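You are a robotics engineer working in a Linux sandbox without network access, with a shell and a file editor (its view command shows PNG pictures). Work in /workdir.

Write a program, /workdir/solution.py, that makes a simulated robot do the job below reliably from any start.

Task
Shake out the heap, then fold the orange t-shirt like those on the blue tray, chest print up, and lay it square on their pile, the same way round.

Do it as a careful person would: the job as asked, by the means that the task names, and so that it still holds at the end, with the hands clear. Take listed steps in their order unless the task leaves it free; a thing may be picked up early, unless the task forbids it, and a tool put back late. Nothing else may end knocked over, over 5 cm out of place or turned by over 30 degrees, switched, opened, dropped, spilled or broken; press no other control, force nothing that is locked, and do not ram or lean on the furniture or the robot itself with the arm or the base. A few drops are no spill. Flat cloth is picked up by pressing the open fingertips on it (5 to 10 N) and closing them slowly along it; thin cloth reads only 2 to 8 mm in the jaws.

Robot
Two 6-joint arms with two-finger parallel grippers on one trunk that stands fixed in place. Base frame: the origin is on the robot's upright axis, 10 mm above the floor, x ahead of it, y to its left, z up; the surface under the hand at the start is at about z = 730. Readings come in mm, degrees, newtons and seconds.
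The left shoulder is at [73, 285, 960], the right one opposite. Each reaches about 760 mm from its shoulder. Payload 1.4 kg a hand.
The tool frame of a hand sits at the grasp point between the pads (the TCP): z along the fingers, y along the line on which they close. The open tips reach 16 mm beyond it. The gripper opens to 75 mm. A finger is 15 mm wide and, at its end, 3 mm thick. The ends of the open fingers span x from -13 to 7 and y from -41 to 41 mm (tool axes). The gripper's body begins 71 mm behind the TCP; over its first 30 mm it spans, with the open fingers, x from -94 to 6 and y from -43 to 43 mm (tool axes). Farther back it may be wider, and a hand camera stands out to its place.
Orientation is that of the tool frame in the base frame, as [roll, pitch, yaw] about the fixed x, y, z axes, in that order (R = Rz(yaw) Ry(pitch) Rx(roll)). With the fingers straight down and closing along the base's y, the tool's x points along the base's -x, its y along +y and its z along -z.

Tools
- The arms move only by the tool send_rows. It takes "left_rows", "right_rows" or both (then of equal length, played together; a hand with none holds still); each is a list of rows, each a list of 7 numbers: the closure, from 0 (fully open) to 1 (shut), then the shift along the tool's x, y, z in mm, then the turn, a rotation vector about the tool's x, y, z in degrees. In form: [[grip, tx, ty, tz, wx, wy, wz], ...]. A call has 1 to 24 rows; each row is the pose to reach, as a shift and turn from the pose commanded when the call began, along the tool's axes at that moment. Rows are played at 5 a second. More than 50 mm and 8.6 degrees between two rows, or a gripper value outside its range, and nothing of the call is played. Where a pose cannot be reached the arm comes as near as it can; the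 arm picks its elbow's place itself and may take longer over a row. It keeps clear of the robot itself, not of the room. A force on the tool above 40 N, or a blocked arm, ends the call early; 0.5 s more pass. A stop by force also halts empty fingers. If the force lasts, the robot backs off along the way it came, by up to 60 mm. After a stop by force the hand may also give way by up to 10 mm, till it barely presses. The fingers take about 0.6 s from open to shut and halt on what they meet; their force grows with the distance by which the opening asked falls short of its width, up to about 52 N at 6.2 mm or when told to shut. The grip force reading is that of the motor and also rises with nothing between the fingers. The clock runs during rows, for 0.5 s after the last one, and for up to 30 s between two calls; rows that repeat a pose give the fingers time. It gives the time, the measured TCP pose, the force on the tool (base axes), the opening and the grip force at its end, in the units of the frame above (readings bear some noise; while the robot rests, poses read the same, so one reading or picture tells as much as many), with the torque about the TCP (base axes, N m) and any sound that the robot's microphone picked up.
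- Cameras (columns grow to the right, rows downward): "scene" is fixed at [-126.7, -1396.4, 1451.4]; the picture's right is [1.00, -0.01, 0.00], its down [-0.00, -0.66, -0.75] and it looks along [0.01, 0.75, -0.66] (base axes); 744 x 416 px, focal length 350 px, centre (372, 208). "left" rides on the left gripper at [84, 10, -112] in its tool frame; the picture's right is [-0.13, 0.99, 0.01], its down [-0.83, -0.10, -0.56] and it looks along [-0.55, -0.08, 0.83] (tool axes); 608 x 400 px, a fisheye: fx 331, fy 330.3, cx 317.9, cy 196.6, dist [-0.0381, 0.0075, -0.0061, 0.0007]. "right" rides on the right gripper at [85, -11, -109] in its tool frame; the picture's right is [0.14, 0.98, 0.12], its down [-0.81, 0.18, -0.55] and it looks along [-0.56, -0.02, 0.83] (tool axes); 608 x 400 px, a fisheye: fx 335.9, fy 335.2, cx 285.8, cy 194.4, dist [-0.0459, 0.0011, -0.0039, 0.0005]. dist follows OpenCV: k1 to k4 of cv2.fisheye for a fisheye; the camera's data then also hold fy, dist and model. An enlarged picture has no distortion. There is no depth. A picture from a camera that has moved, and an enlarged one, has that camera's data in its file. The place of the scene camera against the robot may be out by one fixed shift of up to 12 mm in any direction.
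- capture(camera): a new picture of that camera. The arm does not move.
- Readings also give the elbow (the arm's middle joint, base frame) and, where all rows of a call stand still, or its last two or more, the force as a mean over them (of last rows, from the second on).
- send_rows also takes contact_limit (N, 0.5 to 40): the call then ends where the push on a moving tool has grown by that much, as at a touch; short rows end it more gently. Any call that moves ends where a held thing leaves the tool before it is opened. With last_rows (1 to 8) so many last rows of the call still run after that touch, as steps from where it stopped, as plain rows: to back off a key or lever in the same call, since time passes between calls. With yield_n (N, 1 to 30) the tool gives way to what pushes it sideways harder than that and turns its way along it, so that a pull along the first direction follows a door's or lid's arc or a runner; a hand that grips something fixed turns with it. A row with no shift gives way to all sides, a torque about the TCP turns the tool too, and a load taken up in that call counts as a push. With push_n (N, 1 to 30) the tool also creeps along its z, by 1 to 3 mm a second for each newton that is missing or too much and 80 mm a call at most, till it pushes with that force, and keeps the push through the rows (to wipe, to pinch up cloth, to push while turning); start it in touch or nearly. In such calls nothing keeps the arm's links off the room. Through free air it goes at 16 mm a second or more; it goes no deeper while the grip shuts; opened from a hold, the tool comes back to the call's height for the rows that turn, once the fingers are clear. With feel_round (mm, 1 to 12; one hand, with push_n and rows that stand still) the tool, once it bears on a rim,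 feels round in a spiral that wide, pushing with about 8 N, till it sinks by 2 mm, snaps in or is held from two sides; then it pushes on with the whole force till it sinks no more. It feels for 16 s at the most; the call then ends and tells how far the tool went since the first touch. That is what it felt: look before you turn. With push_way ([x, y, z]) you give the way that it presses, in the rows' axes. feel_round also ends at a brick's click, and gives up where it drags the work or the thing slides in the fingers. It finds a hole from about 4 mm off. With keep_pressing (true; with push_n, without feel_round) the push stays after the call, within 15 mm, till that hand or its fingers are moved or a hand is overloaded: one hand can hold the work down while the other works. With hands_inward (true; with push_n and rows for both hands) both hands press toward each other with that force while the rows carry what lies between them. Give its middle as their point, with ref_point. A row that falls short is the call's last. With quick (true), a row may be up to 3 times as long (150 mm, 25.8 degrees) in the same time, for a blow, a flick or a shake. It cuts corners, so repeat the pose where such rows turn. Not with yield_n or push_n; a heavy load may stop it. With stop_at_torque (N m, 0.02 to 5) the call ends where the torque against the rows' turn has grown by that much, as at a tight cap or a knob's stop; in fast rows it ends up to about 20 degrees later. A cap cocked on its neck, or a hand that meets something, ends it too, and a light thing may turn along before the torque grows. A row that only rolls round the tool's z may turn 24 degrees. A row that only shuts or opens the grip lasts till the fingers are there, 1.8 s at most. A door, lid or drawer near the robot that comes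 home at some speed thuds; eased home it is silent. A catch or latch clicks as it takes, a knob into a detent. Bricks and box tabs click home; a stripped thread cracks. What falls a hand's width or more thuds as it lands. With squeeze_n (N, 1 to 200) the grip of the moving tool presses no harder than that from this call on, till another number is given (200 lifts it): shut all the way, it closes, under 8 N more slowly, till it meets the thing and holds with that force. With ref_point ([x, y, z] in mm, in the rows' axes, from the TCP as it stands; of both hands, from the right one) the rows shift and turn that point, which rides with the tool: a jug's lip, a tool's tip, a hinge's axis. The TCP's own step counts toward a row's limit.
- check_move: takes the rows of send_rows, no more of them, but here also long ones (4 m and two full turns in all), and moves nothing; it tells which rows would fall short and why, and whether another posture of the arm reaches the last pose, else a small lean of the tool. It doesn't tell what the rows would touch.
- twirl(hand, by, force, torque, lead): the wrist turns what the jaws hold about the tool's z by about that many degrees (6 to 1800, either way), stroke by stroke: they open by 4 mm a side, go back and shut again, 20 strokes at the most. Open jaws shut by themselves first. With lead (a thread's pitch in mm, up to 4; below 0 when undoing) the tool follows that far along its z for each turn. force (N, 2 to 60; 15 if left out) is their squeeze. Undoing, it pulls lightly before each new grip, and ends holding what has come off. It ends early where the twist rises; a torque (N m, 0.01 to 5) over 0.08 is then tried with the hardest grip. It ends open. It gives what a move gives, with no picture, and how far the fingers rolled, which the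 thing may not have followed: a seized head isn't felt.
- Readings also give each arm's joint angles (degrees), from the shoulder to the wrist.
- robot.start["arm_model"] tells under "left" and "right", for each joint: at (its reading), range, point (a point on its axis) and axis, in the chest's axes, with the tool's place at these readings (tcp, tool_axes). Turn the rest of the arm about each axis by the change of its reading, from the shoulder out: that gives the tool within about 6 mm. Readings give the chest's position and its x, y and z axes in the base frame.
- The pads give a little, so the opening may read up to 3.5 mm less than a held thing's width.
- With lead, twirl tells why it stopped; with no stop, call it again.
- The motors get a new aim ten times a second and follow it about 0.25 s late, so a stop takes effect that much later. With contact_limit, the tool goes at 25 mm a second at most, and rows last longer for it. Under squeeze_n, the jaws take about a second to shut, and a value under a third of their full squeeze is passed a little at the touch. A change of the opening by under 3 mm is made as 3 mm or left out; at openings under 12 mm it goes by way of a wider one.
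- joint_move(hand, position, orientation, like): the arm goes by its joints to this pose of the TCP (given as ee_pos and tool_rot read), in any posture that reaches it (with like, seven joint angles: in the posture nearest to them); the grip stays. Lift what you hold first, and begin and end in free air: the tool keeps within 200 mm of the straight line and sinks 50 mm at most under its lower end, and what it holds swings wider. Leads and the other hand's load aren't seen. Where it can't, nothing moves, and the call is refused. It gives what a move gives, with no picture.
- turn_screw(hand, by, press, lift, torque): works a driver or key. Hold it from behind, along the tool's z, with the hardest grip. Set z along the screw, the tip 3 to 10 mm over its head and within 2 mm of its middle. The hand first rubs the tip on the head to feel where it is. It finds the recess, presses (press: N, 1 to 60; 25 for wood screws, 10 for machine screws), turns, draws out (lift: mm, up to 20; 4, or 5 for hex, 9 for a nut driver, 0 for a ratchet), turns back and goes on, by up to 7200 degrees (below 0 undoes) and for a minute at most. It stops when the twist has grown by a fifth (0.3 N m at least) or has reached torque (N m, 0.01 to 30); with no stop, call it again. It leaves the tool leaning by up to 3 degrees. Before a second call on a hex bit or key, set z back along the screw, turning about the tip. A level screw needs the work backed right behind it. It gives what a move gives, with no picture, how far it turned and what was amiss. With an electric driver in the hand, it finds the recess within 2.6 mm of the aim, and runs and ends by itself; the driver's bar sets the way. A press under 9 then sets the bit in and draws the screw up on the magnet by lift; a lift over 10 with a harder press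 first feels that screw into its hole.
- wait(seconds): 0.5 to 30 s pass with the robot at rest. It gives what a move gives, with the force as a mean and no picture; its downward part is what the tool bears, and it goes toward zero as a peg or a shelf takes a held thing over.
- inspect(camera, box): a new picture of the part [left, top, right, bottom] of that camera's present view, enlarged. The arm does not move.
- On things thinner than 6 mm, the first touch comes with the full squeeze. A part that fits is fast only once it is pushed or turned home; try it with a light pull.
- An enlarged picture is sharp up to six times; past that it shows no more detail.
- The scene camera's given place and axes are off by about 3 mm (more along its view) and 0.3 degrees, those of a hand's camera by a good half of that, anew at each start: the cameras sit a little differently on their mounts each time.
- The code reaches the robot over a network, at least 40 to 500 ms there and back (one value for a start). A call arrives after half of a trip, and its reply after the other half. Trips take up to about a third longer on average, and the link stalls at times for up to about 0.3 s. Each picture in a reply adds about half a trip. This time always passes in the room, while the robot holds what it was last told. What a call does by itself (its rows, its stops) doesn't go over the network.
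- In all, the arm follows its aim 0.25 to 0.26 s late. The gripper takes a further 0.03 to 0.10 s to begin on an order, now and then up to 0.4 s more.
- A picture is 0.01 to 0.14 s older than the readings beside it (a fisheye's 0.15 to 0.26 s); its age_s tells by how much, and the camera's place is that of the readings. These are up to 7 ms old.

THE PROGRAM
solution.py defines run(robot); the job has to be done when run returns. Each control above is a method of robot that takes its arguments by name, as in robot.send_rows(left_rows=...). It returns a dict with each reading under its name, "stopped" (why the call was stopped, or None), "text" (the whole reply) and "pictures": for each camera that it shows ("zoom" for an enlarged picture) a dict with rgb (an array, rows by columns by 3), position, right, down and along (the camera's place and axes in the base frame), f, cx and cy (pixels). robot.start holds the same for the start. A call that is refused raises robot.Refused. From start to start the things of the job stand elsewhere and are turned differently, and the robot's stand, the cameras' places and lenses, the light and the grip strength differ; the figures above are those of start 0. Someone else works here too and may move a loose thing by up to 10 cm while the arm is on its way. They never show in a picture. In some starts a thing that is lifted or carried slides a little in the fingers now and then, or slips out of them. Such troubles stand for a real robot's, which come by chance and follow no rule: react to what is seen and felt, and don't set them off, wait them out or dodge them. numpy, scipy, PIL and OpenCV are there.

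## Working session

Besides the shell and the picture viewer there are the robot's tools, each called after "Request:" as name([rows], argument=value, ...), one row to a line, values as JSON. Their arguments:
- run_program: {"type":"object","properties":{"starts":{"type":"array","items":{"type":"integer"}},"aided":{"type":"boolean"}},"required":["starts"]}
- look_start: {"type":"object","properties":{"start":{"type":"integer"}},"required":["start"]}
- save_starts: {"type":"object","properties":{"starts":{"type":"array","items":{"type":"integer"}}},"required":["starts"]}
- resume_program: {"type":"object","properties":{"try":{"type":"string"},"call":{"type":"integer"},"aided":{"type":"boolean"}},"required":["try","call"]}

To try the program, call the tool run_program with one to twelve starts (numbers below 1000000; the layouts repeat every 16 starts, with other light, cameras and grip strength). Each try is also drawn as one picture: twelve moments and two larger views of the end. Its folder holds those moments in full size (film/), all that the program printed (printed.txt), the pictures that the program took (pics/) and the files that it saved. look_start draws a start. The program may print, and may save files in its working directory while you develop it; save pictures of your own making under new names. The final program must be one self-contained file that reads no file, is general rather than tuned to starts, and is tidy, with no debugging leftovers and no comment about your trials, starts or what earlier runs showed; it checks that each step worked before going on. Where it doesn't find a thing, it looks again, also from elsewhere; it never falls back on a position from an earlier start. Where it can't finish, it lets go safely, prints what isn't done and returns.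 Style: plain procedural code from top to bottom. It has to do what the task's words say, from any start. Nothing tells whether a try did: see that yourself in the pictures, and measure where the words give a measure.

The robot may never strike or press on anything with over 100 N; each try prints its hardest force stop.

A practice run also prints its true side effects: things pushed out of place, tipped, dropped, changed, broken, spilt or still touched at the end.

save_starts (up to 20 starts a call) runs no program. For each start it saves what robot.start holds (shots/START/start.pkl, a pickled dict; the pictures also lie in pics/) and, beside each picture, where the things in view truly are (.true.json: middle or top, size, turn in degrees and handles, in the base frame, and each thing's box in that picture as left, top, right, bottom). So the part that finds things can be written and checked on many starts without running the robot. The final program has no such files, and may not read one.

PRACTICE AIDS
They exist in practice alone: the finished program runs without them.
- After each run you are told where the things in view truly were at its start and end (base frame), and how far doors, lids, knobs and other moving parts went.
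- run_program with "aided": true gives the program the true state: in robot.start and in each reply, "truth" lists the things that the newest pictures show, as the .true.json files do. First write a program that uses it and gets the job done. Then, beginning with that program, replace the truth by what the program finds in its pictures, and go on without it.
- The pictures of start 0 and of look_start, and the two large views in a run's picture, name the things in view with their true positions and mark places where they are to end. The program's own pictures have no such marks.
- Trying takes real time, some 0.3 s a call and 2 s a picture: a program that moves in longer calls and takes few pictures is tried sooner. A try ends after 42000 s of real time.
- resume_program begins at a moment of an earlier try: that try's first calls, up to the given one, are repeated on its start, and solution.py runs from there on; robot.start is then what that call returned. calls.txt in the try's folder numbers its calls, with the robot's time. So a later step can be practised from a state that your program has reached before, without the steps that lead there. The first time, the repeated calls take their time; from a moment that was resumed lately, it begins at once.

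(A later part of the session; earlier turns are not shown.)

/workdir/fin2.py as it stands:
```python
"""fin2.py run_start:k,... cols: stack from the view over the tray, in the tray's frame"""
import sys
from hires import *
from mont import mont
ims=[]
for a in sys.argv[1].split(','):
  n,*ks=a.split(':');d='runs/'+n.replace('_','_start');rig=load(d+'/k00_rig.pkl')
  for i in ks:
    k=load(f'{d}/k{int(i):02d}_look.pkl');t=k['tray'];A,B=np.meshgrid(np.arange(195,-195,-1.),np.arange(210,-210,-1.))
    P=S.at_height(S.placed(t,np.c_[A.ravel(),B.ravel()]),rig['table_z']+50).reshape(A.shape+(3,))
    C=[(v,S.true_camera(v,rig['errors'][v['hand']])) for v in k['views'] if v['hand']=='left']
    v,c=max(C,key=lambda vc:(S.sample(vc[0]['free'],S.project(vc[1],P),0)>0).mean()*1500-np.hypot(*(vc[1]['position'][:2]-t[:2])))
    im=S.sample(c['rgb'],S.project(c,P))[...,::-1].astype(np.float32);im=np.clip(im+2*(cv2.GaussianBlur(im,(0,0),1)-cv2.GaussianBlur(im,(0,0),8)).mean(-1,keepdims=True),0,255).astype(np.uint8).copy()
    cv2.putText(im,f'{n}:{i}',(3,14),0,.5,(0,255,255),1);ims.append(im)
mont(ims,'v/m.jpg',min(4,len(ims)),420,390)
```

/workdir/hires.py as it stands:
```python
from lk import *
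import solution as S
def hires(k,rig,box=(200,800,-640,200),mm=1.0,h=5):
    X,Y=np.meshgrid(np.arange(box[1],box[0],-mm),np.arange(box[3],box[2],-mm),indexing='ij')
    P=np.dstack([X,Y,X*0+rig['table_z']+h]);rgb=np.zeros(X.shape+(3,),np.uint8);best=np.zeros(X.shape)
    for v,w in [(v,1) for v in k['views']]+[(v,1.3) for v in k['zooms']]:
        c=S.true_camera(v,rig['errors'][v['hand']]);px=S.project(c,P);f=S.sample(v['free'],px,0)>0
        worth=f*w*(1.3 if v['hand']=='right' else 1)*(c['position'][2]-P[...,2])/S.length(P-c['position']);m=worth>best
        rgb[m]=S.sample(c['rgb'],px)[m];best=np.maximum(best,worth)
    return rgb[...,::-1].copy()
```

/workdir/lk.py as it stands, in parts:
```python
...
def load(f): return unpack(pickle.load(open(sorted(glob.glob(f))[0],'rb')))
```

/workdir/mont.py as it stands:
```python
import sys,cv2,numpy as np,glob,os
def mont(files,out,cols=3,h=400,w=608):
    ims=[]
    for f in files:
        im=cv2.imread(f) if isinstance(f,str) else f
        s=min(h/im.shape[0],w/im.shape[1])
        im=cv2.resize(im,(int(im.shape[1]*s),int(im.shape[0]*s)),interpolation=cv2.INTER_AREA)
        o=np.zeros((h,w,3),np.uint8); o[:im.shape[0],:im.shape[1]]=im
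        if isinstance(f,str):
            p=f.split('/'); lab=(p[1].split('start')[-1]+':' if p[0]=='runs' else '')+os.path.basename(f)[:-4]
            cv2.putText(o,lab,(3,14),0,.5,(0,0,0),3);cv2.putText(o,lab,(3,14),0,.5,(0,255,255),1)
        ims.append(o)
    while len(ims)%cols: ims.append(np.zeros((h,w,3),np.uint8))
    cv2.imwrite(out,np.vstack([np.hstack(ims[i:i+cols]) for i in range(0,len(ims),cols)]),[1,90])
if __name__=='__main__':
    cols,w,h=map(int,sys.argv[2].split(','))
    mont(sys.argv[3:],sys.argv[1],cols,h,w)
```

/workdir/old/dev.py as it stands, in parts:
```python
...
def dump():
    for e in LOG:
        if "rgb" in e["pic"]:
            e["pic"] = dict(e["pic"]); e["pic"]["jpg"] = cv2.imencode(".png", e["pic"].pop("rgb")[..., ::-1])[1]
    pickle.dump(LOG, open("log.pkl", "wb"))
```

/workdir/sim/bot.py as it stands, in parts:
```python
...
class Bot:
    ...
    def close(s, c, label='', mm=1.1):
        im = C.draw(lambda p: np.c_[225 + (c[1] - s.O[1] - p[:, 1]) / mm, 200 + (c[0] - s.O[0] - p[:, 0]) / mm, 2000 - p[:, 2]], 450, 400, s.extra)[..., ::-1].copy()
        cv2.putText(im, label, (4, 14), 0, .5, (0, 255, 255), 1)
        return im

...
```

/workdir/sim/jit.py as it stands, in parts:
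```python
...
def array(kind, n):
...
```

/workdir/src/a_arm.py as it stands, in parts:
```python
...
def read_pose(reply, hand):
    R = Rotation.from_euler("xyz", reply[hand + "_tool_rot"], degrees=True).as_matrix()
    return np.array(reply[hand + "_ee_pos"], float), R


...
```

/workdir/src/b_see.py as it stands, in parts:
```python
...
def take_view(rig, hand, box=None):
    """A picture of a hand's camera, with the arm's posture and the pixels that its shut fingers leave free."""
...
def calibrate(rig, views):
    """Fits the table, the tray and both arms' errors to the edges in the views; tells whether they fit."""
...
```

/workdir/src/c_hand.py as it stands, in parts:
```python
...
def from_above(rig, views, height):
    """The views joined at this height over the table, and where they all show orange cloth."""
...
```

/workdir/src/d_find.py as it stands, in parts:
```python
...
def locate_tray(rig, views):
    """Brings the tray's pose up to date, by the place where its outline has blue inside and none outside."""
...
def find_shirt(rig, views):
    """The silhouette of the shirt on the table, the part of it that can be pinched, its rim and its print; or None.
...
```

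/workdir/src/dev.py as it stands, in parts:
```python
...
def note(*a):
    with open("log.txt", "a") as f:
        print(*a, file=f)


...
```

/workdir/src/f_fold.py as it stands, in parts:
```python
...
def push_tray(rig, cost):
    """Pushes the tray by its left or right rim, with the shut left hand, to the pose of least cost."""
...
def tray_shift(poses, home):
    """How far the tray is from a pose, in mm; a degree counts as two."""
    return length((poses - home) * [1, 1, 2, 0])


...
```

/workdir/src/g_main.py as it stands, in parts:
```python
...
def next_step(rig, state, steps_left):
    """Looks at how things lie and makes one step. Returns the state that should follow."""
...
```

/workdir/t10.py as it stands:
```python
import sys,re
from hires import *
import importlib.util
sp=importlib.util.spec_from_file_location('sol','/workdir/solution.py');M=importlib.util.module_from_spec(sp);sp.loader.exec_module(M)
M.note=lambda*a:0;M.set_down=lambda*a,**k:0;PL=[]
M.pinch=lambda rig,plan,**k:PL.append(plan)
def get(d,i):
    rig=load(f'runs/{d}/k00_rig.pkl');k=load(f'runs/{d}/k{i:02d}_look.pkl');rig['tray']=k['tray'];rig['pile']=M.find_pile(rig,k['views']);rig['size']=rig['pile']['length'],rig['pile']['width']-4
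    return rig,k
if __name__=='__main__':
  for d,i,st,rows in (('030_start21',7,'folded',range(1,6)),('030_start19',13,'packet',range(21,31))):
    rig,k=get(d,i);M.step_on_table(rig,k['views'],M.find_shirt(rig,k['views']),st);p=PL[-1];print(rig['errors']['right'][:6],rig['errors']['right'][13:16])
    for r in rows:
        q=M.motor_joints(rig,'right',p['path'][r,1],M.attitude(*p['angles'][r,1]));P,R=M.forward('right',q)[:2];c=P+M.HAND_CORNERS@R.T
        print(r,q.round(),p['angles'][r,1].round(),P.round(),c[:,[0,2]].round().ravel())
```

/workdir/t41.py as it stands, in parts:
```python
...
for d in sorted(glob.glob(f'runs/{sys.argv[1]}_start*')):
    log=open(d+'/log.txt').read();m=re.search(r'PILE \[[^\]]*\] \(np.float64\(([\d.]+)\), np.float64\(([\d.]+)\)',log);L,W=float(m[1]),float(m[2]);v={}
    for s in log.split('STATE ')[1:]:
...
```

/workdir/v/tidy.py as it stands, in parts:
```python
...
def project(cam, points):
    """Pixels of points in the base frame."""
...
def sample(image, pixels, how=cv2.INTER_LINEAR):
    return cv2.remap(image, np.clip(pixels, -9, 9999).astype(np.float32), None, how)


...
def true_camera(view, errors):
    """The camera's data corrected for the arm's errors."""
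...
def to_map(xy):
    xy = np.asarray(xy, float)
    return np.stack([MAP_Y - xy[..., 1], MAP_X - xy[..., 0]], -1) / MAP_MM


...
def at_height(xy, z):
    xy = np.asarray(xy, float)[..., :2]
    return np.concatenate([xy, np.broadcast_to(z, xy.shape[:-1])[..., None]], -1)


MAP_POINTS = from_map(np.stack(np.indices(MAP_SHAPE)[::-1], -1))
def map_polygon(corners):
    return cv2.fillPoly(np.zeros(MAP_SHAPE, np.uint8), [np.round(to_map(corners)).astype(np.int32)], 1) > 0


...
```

Request:
run_program(starts=[92,93,94,95,96,97,98,99,100,102,104,106])

```text
start 92: the program ran to its end; ended at 1008 s after 570 calls; force stops 0; side effects: none; picture: runs/044_start92/film.png
truly, at the start (base frame, mm): orange t-shirt middle [416.0, -268.0, 781.0], its own corners (two of the hem, then the upper outer ends) [[477.0, -374.0, 754.0], [411.0, -278.0, 746.0], [537.0, -254.0, 787.0], [375.0, -372.0, 746.0]], the middle of its top edge [450.0, -163.0, 748.0], 14% lying open; folded orange t-shirt middle [532.0, 364.0, 777.0]; folded orange t-shirt middle [525.0, 360.0, 758.0]
truly, at the end (base frame, mm): orange t-shirt middle [508.0, 364.0, 794.0], its own corners (two of the hem, then the upper outer ends) [[677.0, 395.0, 786.0], [615.0, 251.0, 793.0], [590.0, 403.0, 797.0], [559.0, 295.0, 788.0]], the middle of its top edge [677.0, 330.0, 789.0], 27% lying open; folded orange t-shirt middle [535.0, 366.0, 773.0]; folded orange t-shirt middle [529.0, 362.0, 757.0]; shirt tray middle [535.0, 362.0, 751.0], turned -107.0 degrees
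The shirt is folded and lies on the pile.

start 93: the program ran to its end; ended at 1016 s after 608 calls; force stops 0; side effects: none; picture: runs/044_start93/film.png
truly, at the start (base frame, mm): orange t-shirt middle [451.0, -261.0, 767.0], its own corners (two of the hem, then the upper outer ends) [[380.0, -128.0, 736.0], [387.0, -215.0, 744.0], [348.0, -203.0, 741.0], [522.0, -209.0, 735.0]], the middle of its top edge [425.0, -394.0, 738.0], 15% lying open; folded orange t-shirt middle [499.0, 394.0, 766.0]; folded orange t-shirt middle [495.0, 388.0, 747.0]; shirt tray middle [500.0, 390.0, 739.0], turned -82.0 degrees
truly, at the end (base frame, mm): orange t-shirt middle [459.0, 389.0, 780.0], its own corners (two of the hem, then the upper outer ends) [[603.0, 504.0, 774.0], [623.0, 355.0, 777.0], [502.0, 480.0, 780.0], [524.0, 309.0, 775.0]], the middle of its top edge [632.0, 415.0, 778.0], 26% lying open; folded orange t-shirt middle [486.0, 399.0, 761.0]; folded orange t-shirt middle [481.0, 393.0, 745.0]
The shirt is folded and lies on the pile.

start 94: the program ran to its end; ended at 3660 s after 2103 calls; force stops 0; side effects: none; picture: runs/044_start94/film.png
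truly, at the start (base frame, mm): orange t-shirt middle [407.0, -334.0, 788.0], its own corners (two of the hem, then the upper outer ends) [[433.0, -441.0, 759.0], [405.0, -335.0, 751.0], [466.0, -229.0, 751.0], [357.0, -420.0, 751.0]], the middle of its top edge [444.0, -218.0, 771.0], 13% lying open; folded orange t-shirt middle [523.0, 366.0, 782.0]; folded orange t-shirt middle [517.0, 361.0, 763.0]; shirt tray middle [523.0, 362.0, 756.0], turned -98.0 degrees
truly, at the end (base frame, mm): orange t-shirt middle [542.0, -277.0, 756.0], its own corners (two of the hem, then the upper outer ends) [[388.0, 48.0, 752.0], [710.0, 47.0, 758.0], [607.0, -451.0, 761.0], [224.0, -393.0, 750.0]], the middle of its top edge [547.0, -562.0, 756.0], 78% lying open; folded orange t-shirt middle [523.0, 366.0, 782.0]; folded orange t-shirt middle [517.0, 361.0, 763.0]; shirt tray middle [523.0, 362.0, 756.0], turned -98.0 degrees
Trying again: the fingers caught nothing
Not done: the shirt is not folded and laid on the pile.

start 95: the program ran to its end; ended at 1986 s after 1048 calls; force stops 0; side effects: none; picture: runs/044_start95/film.png
truly, at the start (base frame, mm): orange t-shirt middle [431.0, -268.0, 784.0], its own corners (two of the hem, then the upper outer ends) [[488.0, -355.0, 754.0], [405.0, -245.0, 786.0], [549.0, -369.0, 754.0], [372.0, -372.0, 747.0]], the middle of its top edge [463.0, -182.0, 749.0], 13% lying open; folded orange t-shirt middle [475.0, 361.0, 778.0]; folded orange t-shirt middle [467.0, 357.0, 759.0]; shirt tray middle [473.0, 357.0, 752.0], turned -108.0 degrees
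truly, at the end (base frame, mm): orange t-shirt middle [455.0, 381.0, 794.0], its own corners (two of the hem, then the upper outer ends) [[612.0, 485.0, 784.0], [595.0, 280.0, 789.0], [534.0, 415.0, 797.0], [509.0, 322.0, 794.0]], the middle of its top edge [635.0, 369.0, 789.0], 28% lying open; folded orange t-shirt middle [472.0, 373.0, 775.0]; folded orange t-shirt middle [466.0, 368.0, 758.0]; shirt tray middle [473.0, 370.0, 752.0], turned -98.0 degrees
The shirt is folded and lies on the pile.

start 96: the program ran to its end; ended at 1649 s after 893 calls; force stops 0; side effects: none; picture: runs/044_start96/film.png
truly, at the start (base frame, mm): orange t-shirt middle [479.0, -250.0, 769.0], its own corners (two of the hem, then the upper outer ends) [[434.0, -151.0, 739.0], [470.0, -196.0, 732.0], [372.0, -171.0, 738.0], [547.0, -155.0, 731.0]], the middle of its top edge [469.0, -351.0, 735.0], 13% lying open
truly, at the end (base frame, mm): orange t-shirt middle [464.0, 432.0, 778.0], its own corners (two of the hem, then the upper outer ends) [[608.0, 519.0, 771.0], [585.0, 376.0, 776.0], [548.0, 491.0, 784.0], [531.0, 359.0, 776.0]], the middle of its top edge [650.0, 420.0, 774.0], 28% lying open; folded orange t-shirt middle [490.0, 437.0, 758.0]
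The shirt is folded and lies on the pile.

start 97: the program ran to its end; ended at 1731 s after 804 calls; force stops 0; side effects: none; picture: runs/044_start97/film.png
truly, at the start (base frame, mm): orange t-shirt middle [434.0, -290.0, 774.0], its own corners (two of the hem, then the upper outer ends) [[516.0, -186.0, 735.0], [496.0, -222.0, 735.0], [382.0, -182.0, 739.0], [437.0, -193.0, 735.0]], the middle of its top edge [401.0, -361.0, 760.0], 15% lying open
truly, at the end (base frame, mm): orange t-shirt middle [489.0, 329.0, 783.0], its own corners (two of the hem, then the upper outer ends) [[630.0, 430.0, 777.0], [661.0, 290.0, 782.0], [527.0, 405.0, 786.0], [548.0, 270.0, 781.0]], the middle of its top edge [657.0, 383.0, 779.0], 27% lying open; folded orange t-shirt middle [513.0, 340.0, 763.0]; folded orange t-shirt middle [510.0, 333.0, 746.0]; shirt tray middle [515.0, 335.0, 740.0], turned -74.0 degrees
The shirt is folded and lies on the pile.

start 98: the program ran to its end; ended at 457 s after 283 calls; force stops 0; side effects: none; picture: runs/044_start98/film.png
truly, at the start (base frame, mm): orange t-shirt middle [443.0, -206.0, 769.0], its own corners (two of the hem, then the upper outer ends) [[455.0, -157.0, 747.0], [428.0, -265.0, 750.0], [264.0, -199.0, 738.0], [533.0, -177.0, 738.0]], the middle of its top edge [370.0, -287.0, 739.0], 17% lying open; folded orange t-shirt middle [454.0, 377.0, 769.0]; folded orange t-shirt middle [447.0, 373.0, 750.0]; shirt tray middle [453.0, 373.0, 743.0], turned -101.0 degrees
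truly, at the end (base frame, mm): orange t-shirt middle [447.0, 376.0, 785.0], its own corners (two of the hem, then the upper outer ends) [[640.0, 451.0, 781.0], [565.0, 275.0, 791.0], [524.0, 407.0, 789.0], [494.0, 316.0, 783.0]], the middle of its top edge [612.0, 328.0, 781.0], 29% lying open; folded orange t-shirt middle [469.0, 374.0, 766.0]; folded orange t-shirt middle [462.0, 370.0, 749.0]; shirt tray middle [467.0, 371.0, 743.0], turned -105.0 degrees
The shirt is folded and lies on the pile.

start 99: the program ran to its end; ended at 1684 s after 1008 calls; force stops 0; side effects: none; picture: runs/044_start99/film.png
truly, at the start (base frame, mm): orange t-shirt middle [482.0, -255.0, 774.0], its own corners (two of the hem, then the upper outer ends) [[535.0, -164.0, 733.0], [521.0, -200.0, 733.0], [372.0, -214.0, 733.0], [468.0, -172.0, 732.0]], the middle of its top edge [465.0, -318.0, 756.0], 13% lying open; folded orange t-shirt middle [478.0, 383.0, 763.0]; folded orange t-shirt middle [474.0, 376.0, 744.0]; shirt tray middle [479.0, 379.0, 737.0], turned -79.0 degrees
truly, at the end (base frame, mm): orange t-shirt middle [416.0, 392.0, 777.0], its own corners (two of the hem, then the upper outer ends) [[529.0, 539.0, 775.0], [545.0, 321.0, 767.0], [516.0, 362.0, 787.0], [491.0, 403.0, 777.0]], the middle of its top edge [604.0, 414.0, 775.0], 28% lying open; folded orange t-shirt middle [448.0, 390.0, 758.0]; folded orange t-shirt middle [445.0, 383.0, 743.0]; shirt tray middle [449.0, 385.0, 737.0], turned -82.0 degrees
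Trying again: a move ended early (it fell short)
The shirt is folded and lies on the pile.

start 100: the program ran to its end; ended at 440 s after 265 calls; force stops 0; side effects: none; picture: runs/044_start100/film.png
truly, at the start (base frame, mm): orange t-shirt middle [501.0, -322.0, 776.0], its own corners (two of the hem, then the upper outer ends) [[457.0, -378.0, 735.0], [474.0, -330.0, 735.0], [590.0, -371.0, 740.0], [442.0, -411.0, 735.0]], the middle of its top edge [418.0, -236.0, 737.0], 13% lying open
truly, at the end (base frame, mm): orange t-shirt middle [487.0, 350.0, 782.0], its own corners (two of the hem, then the upper outer ends) [[603.0, 484.0, 776.0], [633.0, 326.0, 781.0], [547.0, 414.0, 790.0], [573.0, 321.0, 779.0]], the middle of its top edge [657.0, 381.0, 778.0], 27% lying open; folded orange t-shirt middle [511.0, 354.0, 762.0]; folded orange t-shirt middle [506.0, 347.0, 746.0]; shirt tray middle [512.0, 349.0, 739.0], turned -81.0 degrees
The shirt is folded and lies on the pile.

start 102: the program ran to its end; ended at 560 s after 305 calls; force stops 0; side effects: none; picture: runs/044_start102/film.png
truly, at the start (base frame, mm): orange t-shirt middle [499.0, -289.0, 779.0], its own corners (two of the hem, then the upper outer ends) [[580.0, -201.0, 743.0], [562.0, -234.0, 743.0], [434.0, -186.0, 771.0], [498.0, -181.0, 742.0]], the middle of its top edge [444.0, -344.0, 789.0], 15% lying open; folded orange t-shirt middle [505.0, 413.0, 773.0]; folded orange t-shirt middle [498.0, 408.0, 754.0]; shirt tray middle [504.0, 409.0, 747.0], turned -100.0 degrees
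truly, at the end (base frame, mm): orange t-shirt middle [481.0, 419.0, 789.0], its own corners (two of the hem, then the upper outer ends) [[651.0, 488.0, 783.0], [636.0, 337.0, 785.0], [547.0, 478.0, 791.0], [538.0, 351.0, 786.0]], the middle of its top edge [645.0, 403.0, 786.0], 27% lying open; folded orange t-shirt middle [507.0, 419.0, 770.0]
The shirt is folded and lies on the pile.

start 104: the program ran to its end; ended at 2504 s after 1439 calls; force stops 0; side effects: none; picture: runs/044_start104/film.png
truly, at the start (base frame, mm): orange t-shirt middle [465.0, -265.0, 773.0], its own corners (two of the hem, then the upper outer ends) [[511.0, -357.0, 734.0], [525.0, -306.0, 744.0], [573.0, -355.0, 739.0], [400.0, -364.0, 733.0]], the middle of its top edge [483.0, -170.0, 736.0], 13% lying open; folded orange t-shirt middle [447.0, 368.0, 764.0]; folded orange t-shirt middle [442.0, 362.0, 745.0]; shirt tray middle [447.0, 364.0, 738.0], turned -85.0 degrees
truly, at the end (base frame, mm): orange t-shirt middle [406.0, 354.0, 778.0], its own corners (two of the hem, then the upper outer ends) [[535.0, 475.0, 768.0], [548.0, 293.0, 770.0], [493.0, 394.0, 789.0], [482.0, 304.0, 776.0]], the middle of its top edge [589.0, 379.0, 776.0], 27% lying open; folded orange t-shirt middle [428.0, 367.0, 759.0]; folded orange t-shirt middle [424.0, 360.0, 744.0]; shirt tray middle [430.0, 361.0, 738.0], turned -84.0 degrees
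Trying again: the fingers caught nothing
The shirt is folded and lies on the pile.

start 106: the program ran to its end; ended at 1396 s after 742 calls; force stops 0; side effects: none; picture: runs/044_start106/film.png
truly, at the start (base frame, mm): orange t-shirt middle [410.0, -319.0, 791.0], its own corners (two of the hem, then the upper outer ends) [[483.0, -234.0, 751.0], [462.0, -268.0, 751.0], [361.0, -225.0, 761.0], [386.0, -263.0, 761.0]], the middle of its top edge [366.0, -309.0, 792.0], 13% lying open; folded orange t-shirt middle [495.0, 345.0, 781.0]; folded orange t-shirt middle [488.0, 341.0, 762.0]; shirt tray middle [494.0, 341.0, 755.0], turned -106.0 degrees
truly, at the end (base frame, mm): orange t-shirt middle [470.0, 325.0, 796.0], its own corners (two of the hem, then the upper outer ends) [[650.0, 337.0, 793.0], [580.0, 215.0, 796.0], [544.0, 380.0, 799.0], [518.0, 241.0, 793.0]], the middle of its top edge [644.0, 268.0, 794.0], 28% lying open; folded orange t-shirt middle [498.0, 324.0, 777.0]; folded orange t-shirt middle [492.0, 320.0, 761.0]
The shirt is folded and lies on the pile.
```

```bash
cd /workdir; ls runs/044_start94; ls runs/044_start94/pics | wc -l; ls runs/044_start94/pics | sort -n | sed -n '1,10p;$p' | tr '\n' ' '; cat runs/044_start94/pics/$(ls runs/044_start94/pics | grep json | sort -n | sed -n 5p) | tr -d ' \n' | cut -c1-700; echo; sed -n 1,8p runs/044_start94/calls.txt; for d in runs/044*; do echo $d $(ls $d/pics | wc -l) $(date -r $d/film.png +%T); done
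```

```text
calls.txt
film
film.png
pics
printed.txt
solution.py
2046
000_left.json 000_left.png 000_right.json 000_right.png 000_scene.json 000_scene.png 004_left.json 004_left.png 005_right.json 005_right.png 2176_right.png {"position":[178.2,-312.9,1165.2],"right":[-0.1062,0.9941,0.0229],"down":[0.5464,0.0391,0.8366],"along":[0.8308,0.1013,-0.5474],"f":337.4,"cx":302.0,"cy":199.1,"fy":336.7,"dist":[-0.0122,0.0155,-0.0074,0.0007],"model":"fisheye","age_s":0.216}

1 0.8 s joint_move
2 1.5 s joint_move
3 3.5 s send_rows
4 3.6 s capture
5 3.7 s capture
6 6.2 s send_rows
7 6.2 s capture
8 6.4 s capture
runs/044_start100 286 00:00:00
runs/044_start102 318 00:00:00
runs/044_start104 1422 00:00:00
runs/044_start106 750 00:00:00
runs/044_start92 574 00:00:00
runs/044_start93 622 00:00:00
runs/044_start94 2046 00:00:00
runs/044_start95 1022 00:00:00
runs/044_start96 894 00:00:00
runs/044_start97 798 00:00:00
runs/044_start98 302 00:00:00
runs/044_start99 1006 00:00:00
```

Request:
save_starts(starts=[92,93,94,95,96,97,98,99,100,102,104,106])

```text
shots/92: start.pkl, pics/000_scene.true.json, pics/000_right.true.json, pics/000_left.true.json
shots/93: start.pkl, pics/000_scene.true.json, pics/000_right.true.json, pics/000_left.true.json
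shots/94: start.pkl, pics/000_scene.true.json, pics/000_right.true.json, pics/000_left.true.json
shots/95: start.pkl, pics/000_scene.true.json, pics/000_right.true.json, pics/000_left.true.json
shots/96: start.pkl, pics/000_scene.true.json, pics/000_right.true.json, pics/000_left.true.json
shots/97: start.pkl, pics/000_scene.true.json, pics/000_right.true.json, pics/000_left.true.json
shots/98: start.pkl, pics/000_scene.true.json, pics/000_right.true.json, pics/000_left.true.json
shots/99: start.pkl, pics/000_scene.true.json, pics/000_right.true.json, pics/000_left.true.json
shots/100: start.pkl, pics/000_scene.true.json, pics/000_right.true.json, pics/000_left.true.json
shots/102: start.pkl, pics/000_scene.true.json, pics/000_right.true.json, pics/000_left.true.json
shots/104: start.pkl, pics/000_scene.true.json, pics/000_right.true.json, pics/000_left.true.json
shots/106: start.pkl, pics/000_scene.true.json, pics/000_right.true.json, pics/000_left.true.json
```

```bash
cd /workdir && export OMP_NUM_THREADS=1 && cat src/a_arm.py src/b_see.py src/c_hand.py src/d_find.py src/e_unfold.py src/f_fold.py src/g_main.py > v/noted.py && cat > rb.py <<'E'
"""rb.py RUN starts...: rebuilds looks and a log from the pictures of a tidy run"""
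import sys,os,json,pickle,glob,numpy as np,cv2,importlib.util,traceback
from scipy.spatial.transform import Rotation as Ro
np.set_printoptions(precision=1,suppress=True,linewidth=200)
sp=importlib.util.spec_from_file_location('sol','/workdir/v/noted.py');M=importlib.util.module_from_spec(sp);sp.loader.exec_module(M)
def pack(o):
    if isinstance(o,dict):return {k:(("png",cv2.imencode(".png",v.astype(np.uint8),[16,1])[1],v.dtype) if k in("rgb","free") else pack(v)) for k,v in o.items() if k not in("robot","log","bare")}
    return [pack(v) for v in o] if isinstance(o,list) else o
ax=lambda c:Ro.from_matrix(np.array([c['right'],c['down'],c['along']],float).T).as_matrix()
class End(Exception):pass
for n in sys.argv[2:]:
    d=f'runs/{sys.argv[1]}_start{n}';st=pickle.load(open(f'shots/{n}/start.pkl','rb'));mount={};log=open(d+'/log.txt','w');M.note=lambda*a:print(*a,file=log)
    for h in M.HANDS:p,R=M.read_pose(st,h);c=st['pictures'][h];mount[h]=(np.array(c['position'])-p)@R,R.T@ax(c)
    files=sorted((int(f.split('_')[0]),f[:-5]) for f in os.listdir(d+'/pics') if f.endswith('json') and f[:4]!='000_')
    def view():
        if not files:raise End
        i,f=files.pop(0);h=f.split('_')[1];c={k:np.array(v) if isinstance(v,list) else v for k,v in json.load(open(f'{d}/pics/{f}.json')).items()};c['rgb']=cv2.imread(f'{d}/pics/{f}.png')[...,::-1].copy()
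        R=ax(c)@mount[h][1].T;p=c['position']-R@mount[h][0]
        class Rb:capture=staticmethod(lambda camera:{'pictures':{h:c}})
        return {**M.take_view({'robot':Rb,'reply':{h+'_ee_pos':p,h+'_tool_rot':Ro.from_matrix(R).as_euler('xyz',degrees=True)}},h),'call':i}
    rig={"misses":0,"repeats":0,"shakes":0,"tray_home":None,"bare":None,"bare_heights":[]}
    M.calibrate(rig,[view() for _ in range(20)]);pickle.dump(pack(rig),open(d+'/k00_rig.pkl','wb'));K=[0]
    def look(rig):
        V=[view() for _ in range(8)];M.locate_tray(rig,V);K[0]+=1;pickle.dump(pack(dict(views=V,tray=rig['tray'],truth={},zooms=[],side=None)),open(f'{d}/k{K[0]:02d}_look.pkl','wb'))
        M.note('LOOK',K[0]);M.note('TRAY',rig['tray'],'calls',V[-1]['call'],'w0/0');return V
    def pinch(rig,p,*a,**k):M.note('PLAN',[f.name for f in traceback.extract_stack() if f.name not in('carry','pinch')][-1],p['path'][4].ravel(),p['angles'][4].ravel(),p['path'][-5].ravel(),p['angles'][-5].ravel())
    M.look=look;M.pinch=M.approach=pinch;M.set_down=M.follow=M.unload=lambda*a,**k:0;M.fingertips=lambda*a:np.zeros(3)
    M.shake_with_both_hands=lambda rig,spots,*a,**k:M.note('BOTH',np.array(spots).ravel())
    rig['reply']={h+'_grip_width':6 for h in M.HANDS};state='heap'
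    try:
        for left in range(M.MOST_STEPS,0,-1):
            M.note('STATE',state)
            try:b,state=state,M.next_step(rig,state,left);rig.update(misses=0,repeats=rig['repeats']+1 if state==b else 0)
            except M.Trouble as t:M.note('TROUBLE',t);rig['misses']+=1
            if state in('done','askew'):break
        M.note('END',state)
        while rig['tray_home'] is not None:
            look(rig)
            if files:M.push_tray(rig,lambda poses:M.tray_shift(poses,rig['tray_home']))
    except End:pass
    log.close()
E
(python3 rb.py 044 94 92 93 98 100 102 106 > a.log 2>&1 &) ; python3 rb.py 044 95 96 97 99 104 > b.log 2>&1; while pgrep -f rb.py >/dev/null; do sleep 3; done; cat a.log b.log; python3 sq.py 044
```

```text
044_start100 0 h b b s s F6(144,134) t t p9> p10 L(18,14) M12(-2,10)> 
044_start102 0 h b s s b s s s F9(128,128) t t p12> p13 L(-6,23) M15(8,16)> 
044_start104 0 h b b s b s b b s b s s b s s s s F18(137,122) t t p21> p22 L(24,35) M24(21,37) b> b b s b s b s b s b s b s b s b b s b s s s s F49(131,121) t t p52> p53 L(-8,24) M55(-1,26) b> b b s b s s b s F65(~12,230) s s b b s b s b s s s F77(134,128) t t p80> p81 L(24,19) M83(17,17)> 
044_start106 0 h b s b s b s b b s b b b s s s s F18(137,122) t t p21> p22 L(9,22) M24(5,24) b b s s s b s s b s s F36(116,137) t t p39 L(20,24) M41(8,17)> 
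044_start92 0 h b s s s s b b s b s s b s s s s b s s s s F23(127,98) s F25(143,125) t t p28> p29 L(-21,20) M31(25,20)> 
044_start93 0 h b b b b s b s s s F11(132,119) t t p14> p15 L(35,28) M17(28,23) b> b b s b b s s F26(130,118) t t p29> p30 L(13,17) M32(-3,13)> 
044_start94 0 h b b s b s b s b s b s s s F15(132,108) s F17(147,133) t s s r b s s s s F27(137,124) t t s b b s b s s s F38(136,120) t t s b s s s F46(133,121) t t s b s s s F54(114,130) t t s b s s s F62(124,115) t t s F66(133,137) t t s F70(139,130) t t s r b b s s s b s s b s s s F87(~90,116) b s s F91(138,126) t t s F95(127,92) s F97(133,125) t t s F101(127,113) t t s F105(135,113) t t s r b s b s s s F116(130,116) t t s F120(140,133) t t s b s 
044_start95 0 h b s s b s s F8(~13,215) s b s s s s s s s s s r b b s b s s s s s s s s s r b b s b s b b s b b s b b s s s F51(129,127) t t p54> p55 L(-5,17) M57(-3,6)> 
044_start96 0 h b b s b s b s s F10(138,136) t t p13> p14 L(18,27) M16(14,27) b> b b s b s s s b s s b s b s s s F34(139,129) t t p37 b b b s s F43(130,92) s F45(138,123) t t p48> p49 L(11,24) M51(9,21)> 
044_start97 0 h b b s b s b b s b s s s s s s s s s r b b s b s b s b s s s s s s s F36(125,110) s F38(134,140) t t p41> p42 L(2,9) M44(-10,8)> 
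044_start98 0 h b s b s F6(182,133) s F8(137,142) t t p11> p12 L(26,21) M14(14,14)> 
044_start99 0 h b b b s b s b s s s F12(124,129) t t p15> p16 L(27,32) M18(15,25) b> b b s b b b s b b s b s s F33(125,136) t t s F37(113,134) t t p40> p41 L(-14,48) M43(-11,48) b> b b s s F49(128,132) t t p52 b> b> b(8,25) M56(11,18)> 
```

```bash
cd /workdir && export OMP_NUM_THREADS=1; grep -E "^(PILE|NEAT)" runs/044_start94/log.txt | sed 's/np.float64//g; s/\. / /g; s/  */ /g' | cut -c1-170 | head -19; cat > tv.py <<'E'
"""tv.py run_start:k:k,...: joined top views with the silhouette"""
import sys
from t10 import *
from mont import mont
ims=[]
for a in sys.argv[1].split(','):
  n,*ks=a.split(':');d='runs/'+n.replace('_','_start');rig=load(d+'/k00_rig.pkl')
  for i in ks:
    k=load(f'{d}/k{int(i):02d}_look.pkl');rig['tray']=k['tray'];im=M.from_above(rig,k['views'],7.)[0][...,::-1].astype(np.float32);s=M.find_shirt(rig,k['views'])
    im=np.clip(im+2*(im-cv2.GaussianBlur(im,(0,0),4)).mean(-1,keepdims=True),0,255).astype(np.uint8).copy()
    if s:cv2.polylines(im,[M.to_map(s['rim']).astype(np.int32)],True,(0,255,0),1)
    im=im[130:480,280:700].copy();cv2.putText(im,f'{n}:{i}',(3,14),0,.5,(0,255,255),1);ims.append(im)
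mont(ims,'v/m.jpg',min(4,len(ims)),350,420)
E
python3 tv.py 044_94:17:18:19:29:39:40:47:48:66:67:68:72
```

```text
PILE [684.8 349.1 174.4 1 ] ((339.189647102819), (259.33672160633637))
NEAT [ 491.6 -598.6 85.1 1 ] 686 440 1.016 [-247 -256 -254 -247 -246 -240 -239 -234 -230 -227 -221 -216 -212 -207 -205 213 270 294 281 256 190 201 207 212 216 219 222 226
NEAT [ 596.4 -565.5 87.2 1 ] 671 257 1.025 [-126 -129 -131 -129 -127 -127 -129 -131 -129 -131 -131 -129 -130 -129 -133 130 128 130 128 126 126 126 128 131 131 135 137 135
NEAT [ 387.8 -628 82.2 1 ] 667 262 1.0 [-124 -128 -132 -132 -132 -131 -133 -135 -133 -92 -136 -137 -134 -132 -134 120 130 133 131 129 129 127 129 134 134 137 134 131 127 
NEAT [ 581.9 -567.4 86 1 ] 673 257 1.022 [-126 -129 -134 -133 -129 -128 -127 -126 -127 -127 -128 -129 -128 -129 -131 131 132 131 128 128 127 126 128 126 129 129 132 135 1
NEAT [ 387.9 -628.5 82.2 1 ] 666 257 1.005 [-125 -128 -132 -130 -130 -131 -130 -130 -129 -90 -132 -130 -129 -130 -132 121 131 133 127 128 127 127 125 129 129 128 130 129 
NEAT [ 588.3 -564.8 86.6 1 ] 674 254 1.018 [-122 -126 -129 -129 -128 -126 -126 -127 -127 -128 -128 -128 -127 -127 -123 131 129 128 124 123 125 123 125 128 128 129 131 130
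NEAT [ 386.5 -627.9 82.8 1 ] 668 256 1.004 [-123 -127 -130 -129 -128 -129 -128 -130 -128 -96 -132 -129 -130 -129 -126 120 126 133 131 126 126 126 128 131 129 133 131 130 
NEAT [ 583.3 -572.9 85.6 1 ] 672 248 1.024 [-123 -121 -123 -126 -124 -127 -124 -122 -121 -126 -127 -128 -125 -124 -125 119 120 122 122 124 125 126 125 126 129 130 129 128
NEAT [ 386.8 -626.7 83.3 1 ] 668 251 1.006 [-118 -122 -125 -125 -125 -127 -128 -126 -125 -102 -131 -131 -129 -126 -125 111 121 128 126 124 124 124 124 129 130 130 129 129
NEAT [ 585.7 -577.1 85.9 1 ] 673 247 1.028 [-124 -123 -124 -123 -123 -122 -125 -126 -123 -124 -124 -123 -122 -125 -128 127 128 127 124 120 121 120 119 122 123 124 126 127
NEAT [ 385.5 -623.8 82.6 1 ] 664 248 1.019 [-126 -127 -126 -126 -126 -125 -126 -125 -124 -101 -123 -123 -124 -125 -128 120 129 128 127 124 121 121 120 125 122 122 125 126
NEAT [ 590.3 -576.2 86.4 1 ] 671 263 1.015 [-124 -125 -129 -128 -130 -129 -133 -133 -132 -133 -131 -131 -132 -138 -133 125 130 130 129 127 126 128 131 133 133 132 137 139
NEAT [ 387.8 -626.2 82 1 ] 668 266 1.0 [-125 -130 -132 -131 -132 -132 -135 -135 -133 -92 -136 -134 -137 -139 -138 115 127 131 133 134 131 133 134 131 132 131 135 134 132 
NEAT [ 590.2 -562.5 86.6 1 ] 669 255 1.023 [-122 -127 -129 -127 -128 -128 -130 -127 -127 -128 -128 -126 -127 -129 -122 129 129 128 128 126 127 127 127 126 128 127 129 132
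NEAT [ 394.7 -621.7 83 1 ] 661 258 1.003 [-124 -129 -130 -131 -131 -131 -133 -130 -129 -97 -134 -128 -128 -127 -122 121 130 130 129 129 128 128 130 129 128 129 128 129 12
NEAT [ 575 -565.7 85.8 1 ] 676 253 1.023 [-133 -131 -130 -130 -125 -124 -121 -122 -123 -124 -129 -130 -123 -130 -128 127 128 128 127 122 123 124 127 128 131 132 131 130 1
NEAT [ 386.9 -632.8 83 1 ] 671 250 1.02 [-132 -131 -130 -128 -127 -126 -125 -124 -123 -99 -128 -125 -126 -127 -126 123 126 130 129 125 124 124 125 128 128 127 126 124 119
NEAT [ 583.3 -564.2 86.4 1 ] 671 252 1.022 [-129 -124 -126 -127 -126 -126 -124 -123 -127 -128 -128 -128 -127 -123 -124 126 129 127 124 122 125 125 125 126 128 129 127 128
```

View /workdir/v/m.jpg

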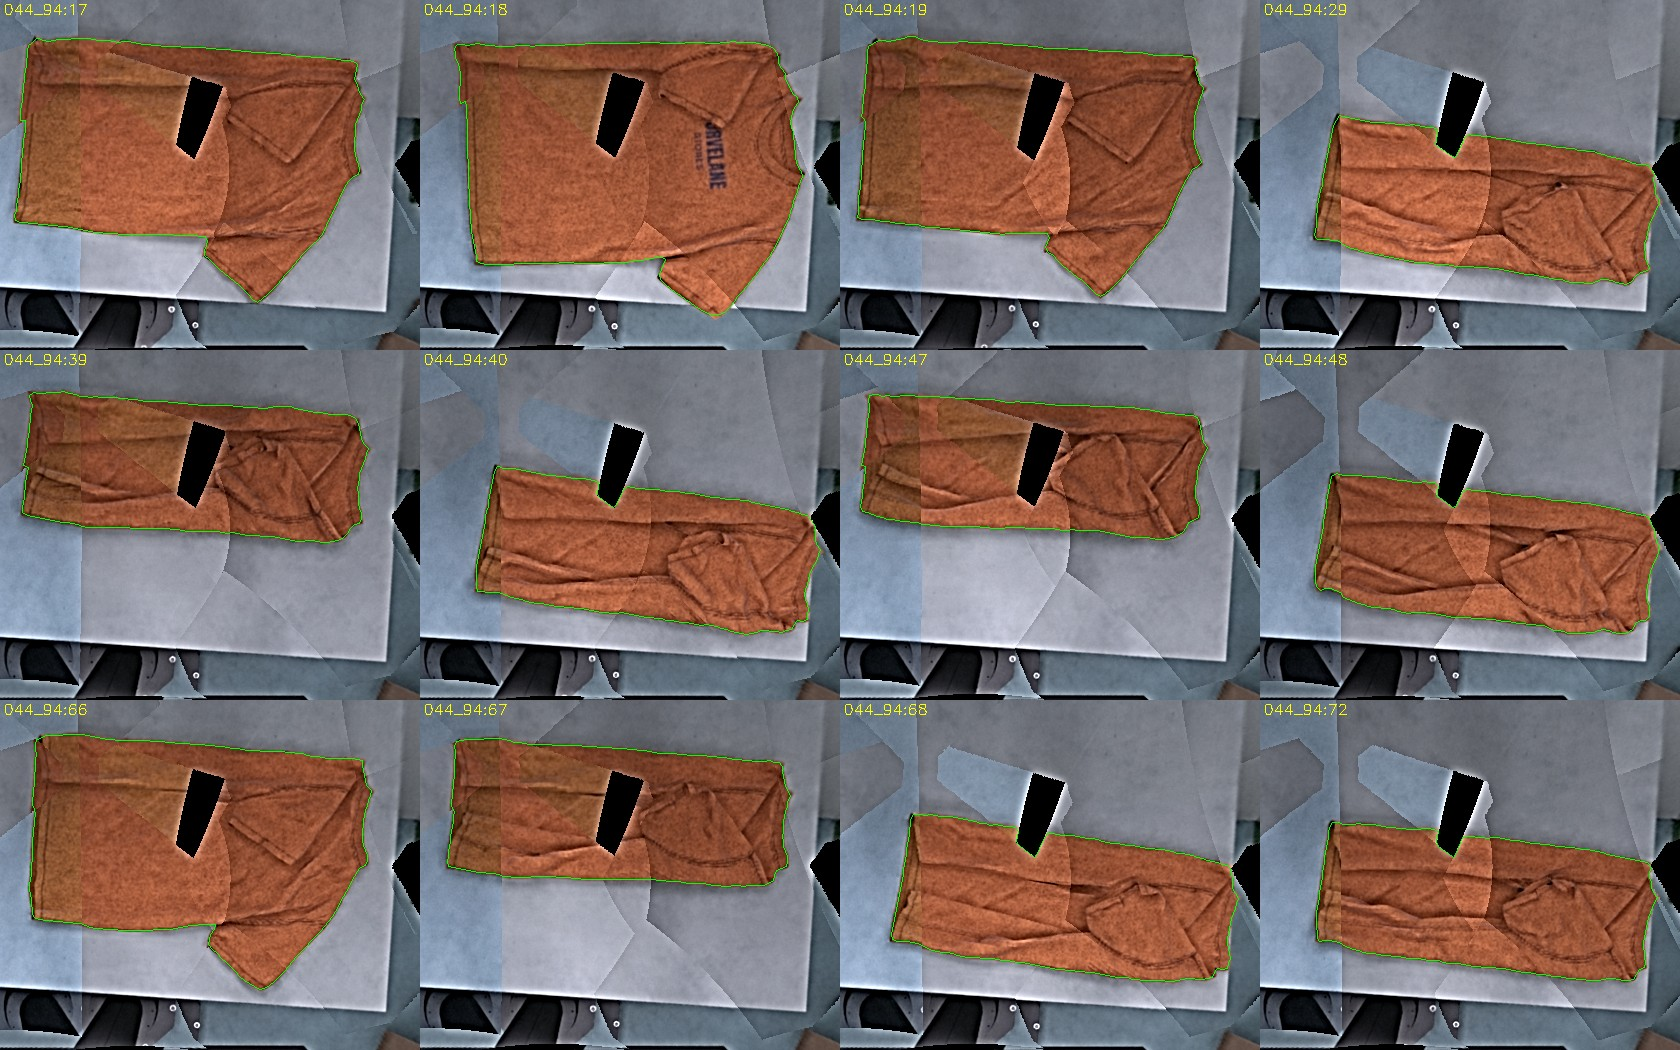

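```bash
cd /workdir && export OMP_NUM_THREADS=1; cat > t42.py <<'E'
from t10 import *
import glob,os,pickle
acc=np.zeros(M.MAP_SHAPE);one=acc.copy();o=[];G=[]
for d in sorted(glob.glob('runs/03[345]_start*')+glob.glob('runs/04[34]_start*')):
    if not os.path.exists(d+'/k01_look.pkl'):continue
    rig=load(d+'/k00_rig.pkl');k=load(d+'/k01_look.pkl');P=M.at_height(M.MAP_POINTS,rig['table_z']+7)
    c=sum(M.sample(v['free'],M.project(M.true_camera(v,rig['errors'][v['hand']]),P),0)>0 for v in k['views']);T=M.map_polygon(rig['table'])
    acc+=(c==0)&T;one+=(c<=1)&T;W=T&(M.MAP_POINTS[...,0]<850)&(M.MAP_POINTS[...,1]<200);o.append(f"{d[-2:]}:{((c==0)&W).sum()}")
    for v in k['views']:v['cam'].pop('rgb')
    G.append((d,rig,k['views']))
pickle.dump(G,open('v/cov.pkl','wb'));print(*o)
cv2.imwrite('v/c.png',np.hstack([np.clip((acc>0)*80+acc*12,0,255),np.clip(one*5,0,255)]).astype(np.uint8))
E
python3 t42.py; python3 fin2.py 044_92:31,044_93:32,044_95:57,044_96:51,044_97:44,044_98:14,044_99:56,044_100:12,044_102:15,044_104:83,044_106:41
```

```text
30:174 32:159 34:0 36:0 40:0 41:0 42:0 43:0 44:0 46:0 49:0 51:0 50:0 52:0 53:0 54:0 55:0 56:0 58:0 60:0 61:0 62:0 63:0 67:0 68:0 69:0 70:0 71:0 72:0 73:0 74:0 76:0 77:0 78:95 79:0 80:0 81:0 82:196 83:0 84:0 85:0 86:0 87:0 88:0 89:0 90:0 91:0 00:0 02:255 04:0 06:0 92:0 93:0 94:2391 95:0 96:11 97:0 98:0 99:0
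```

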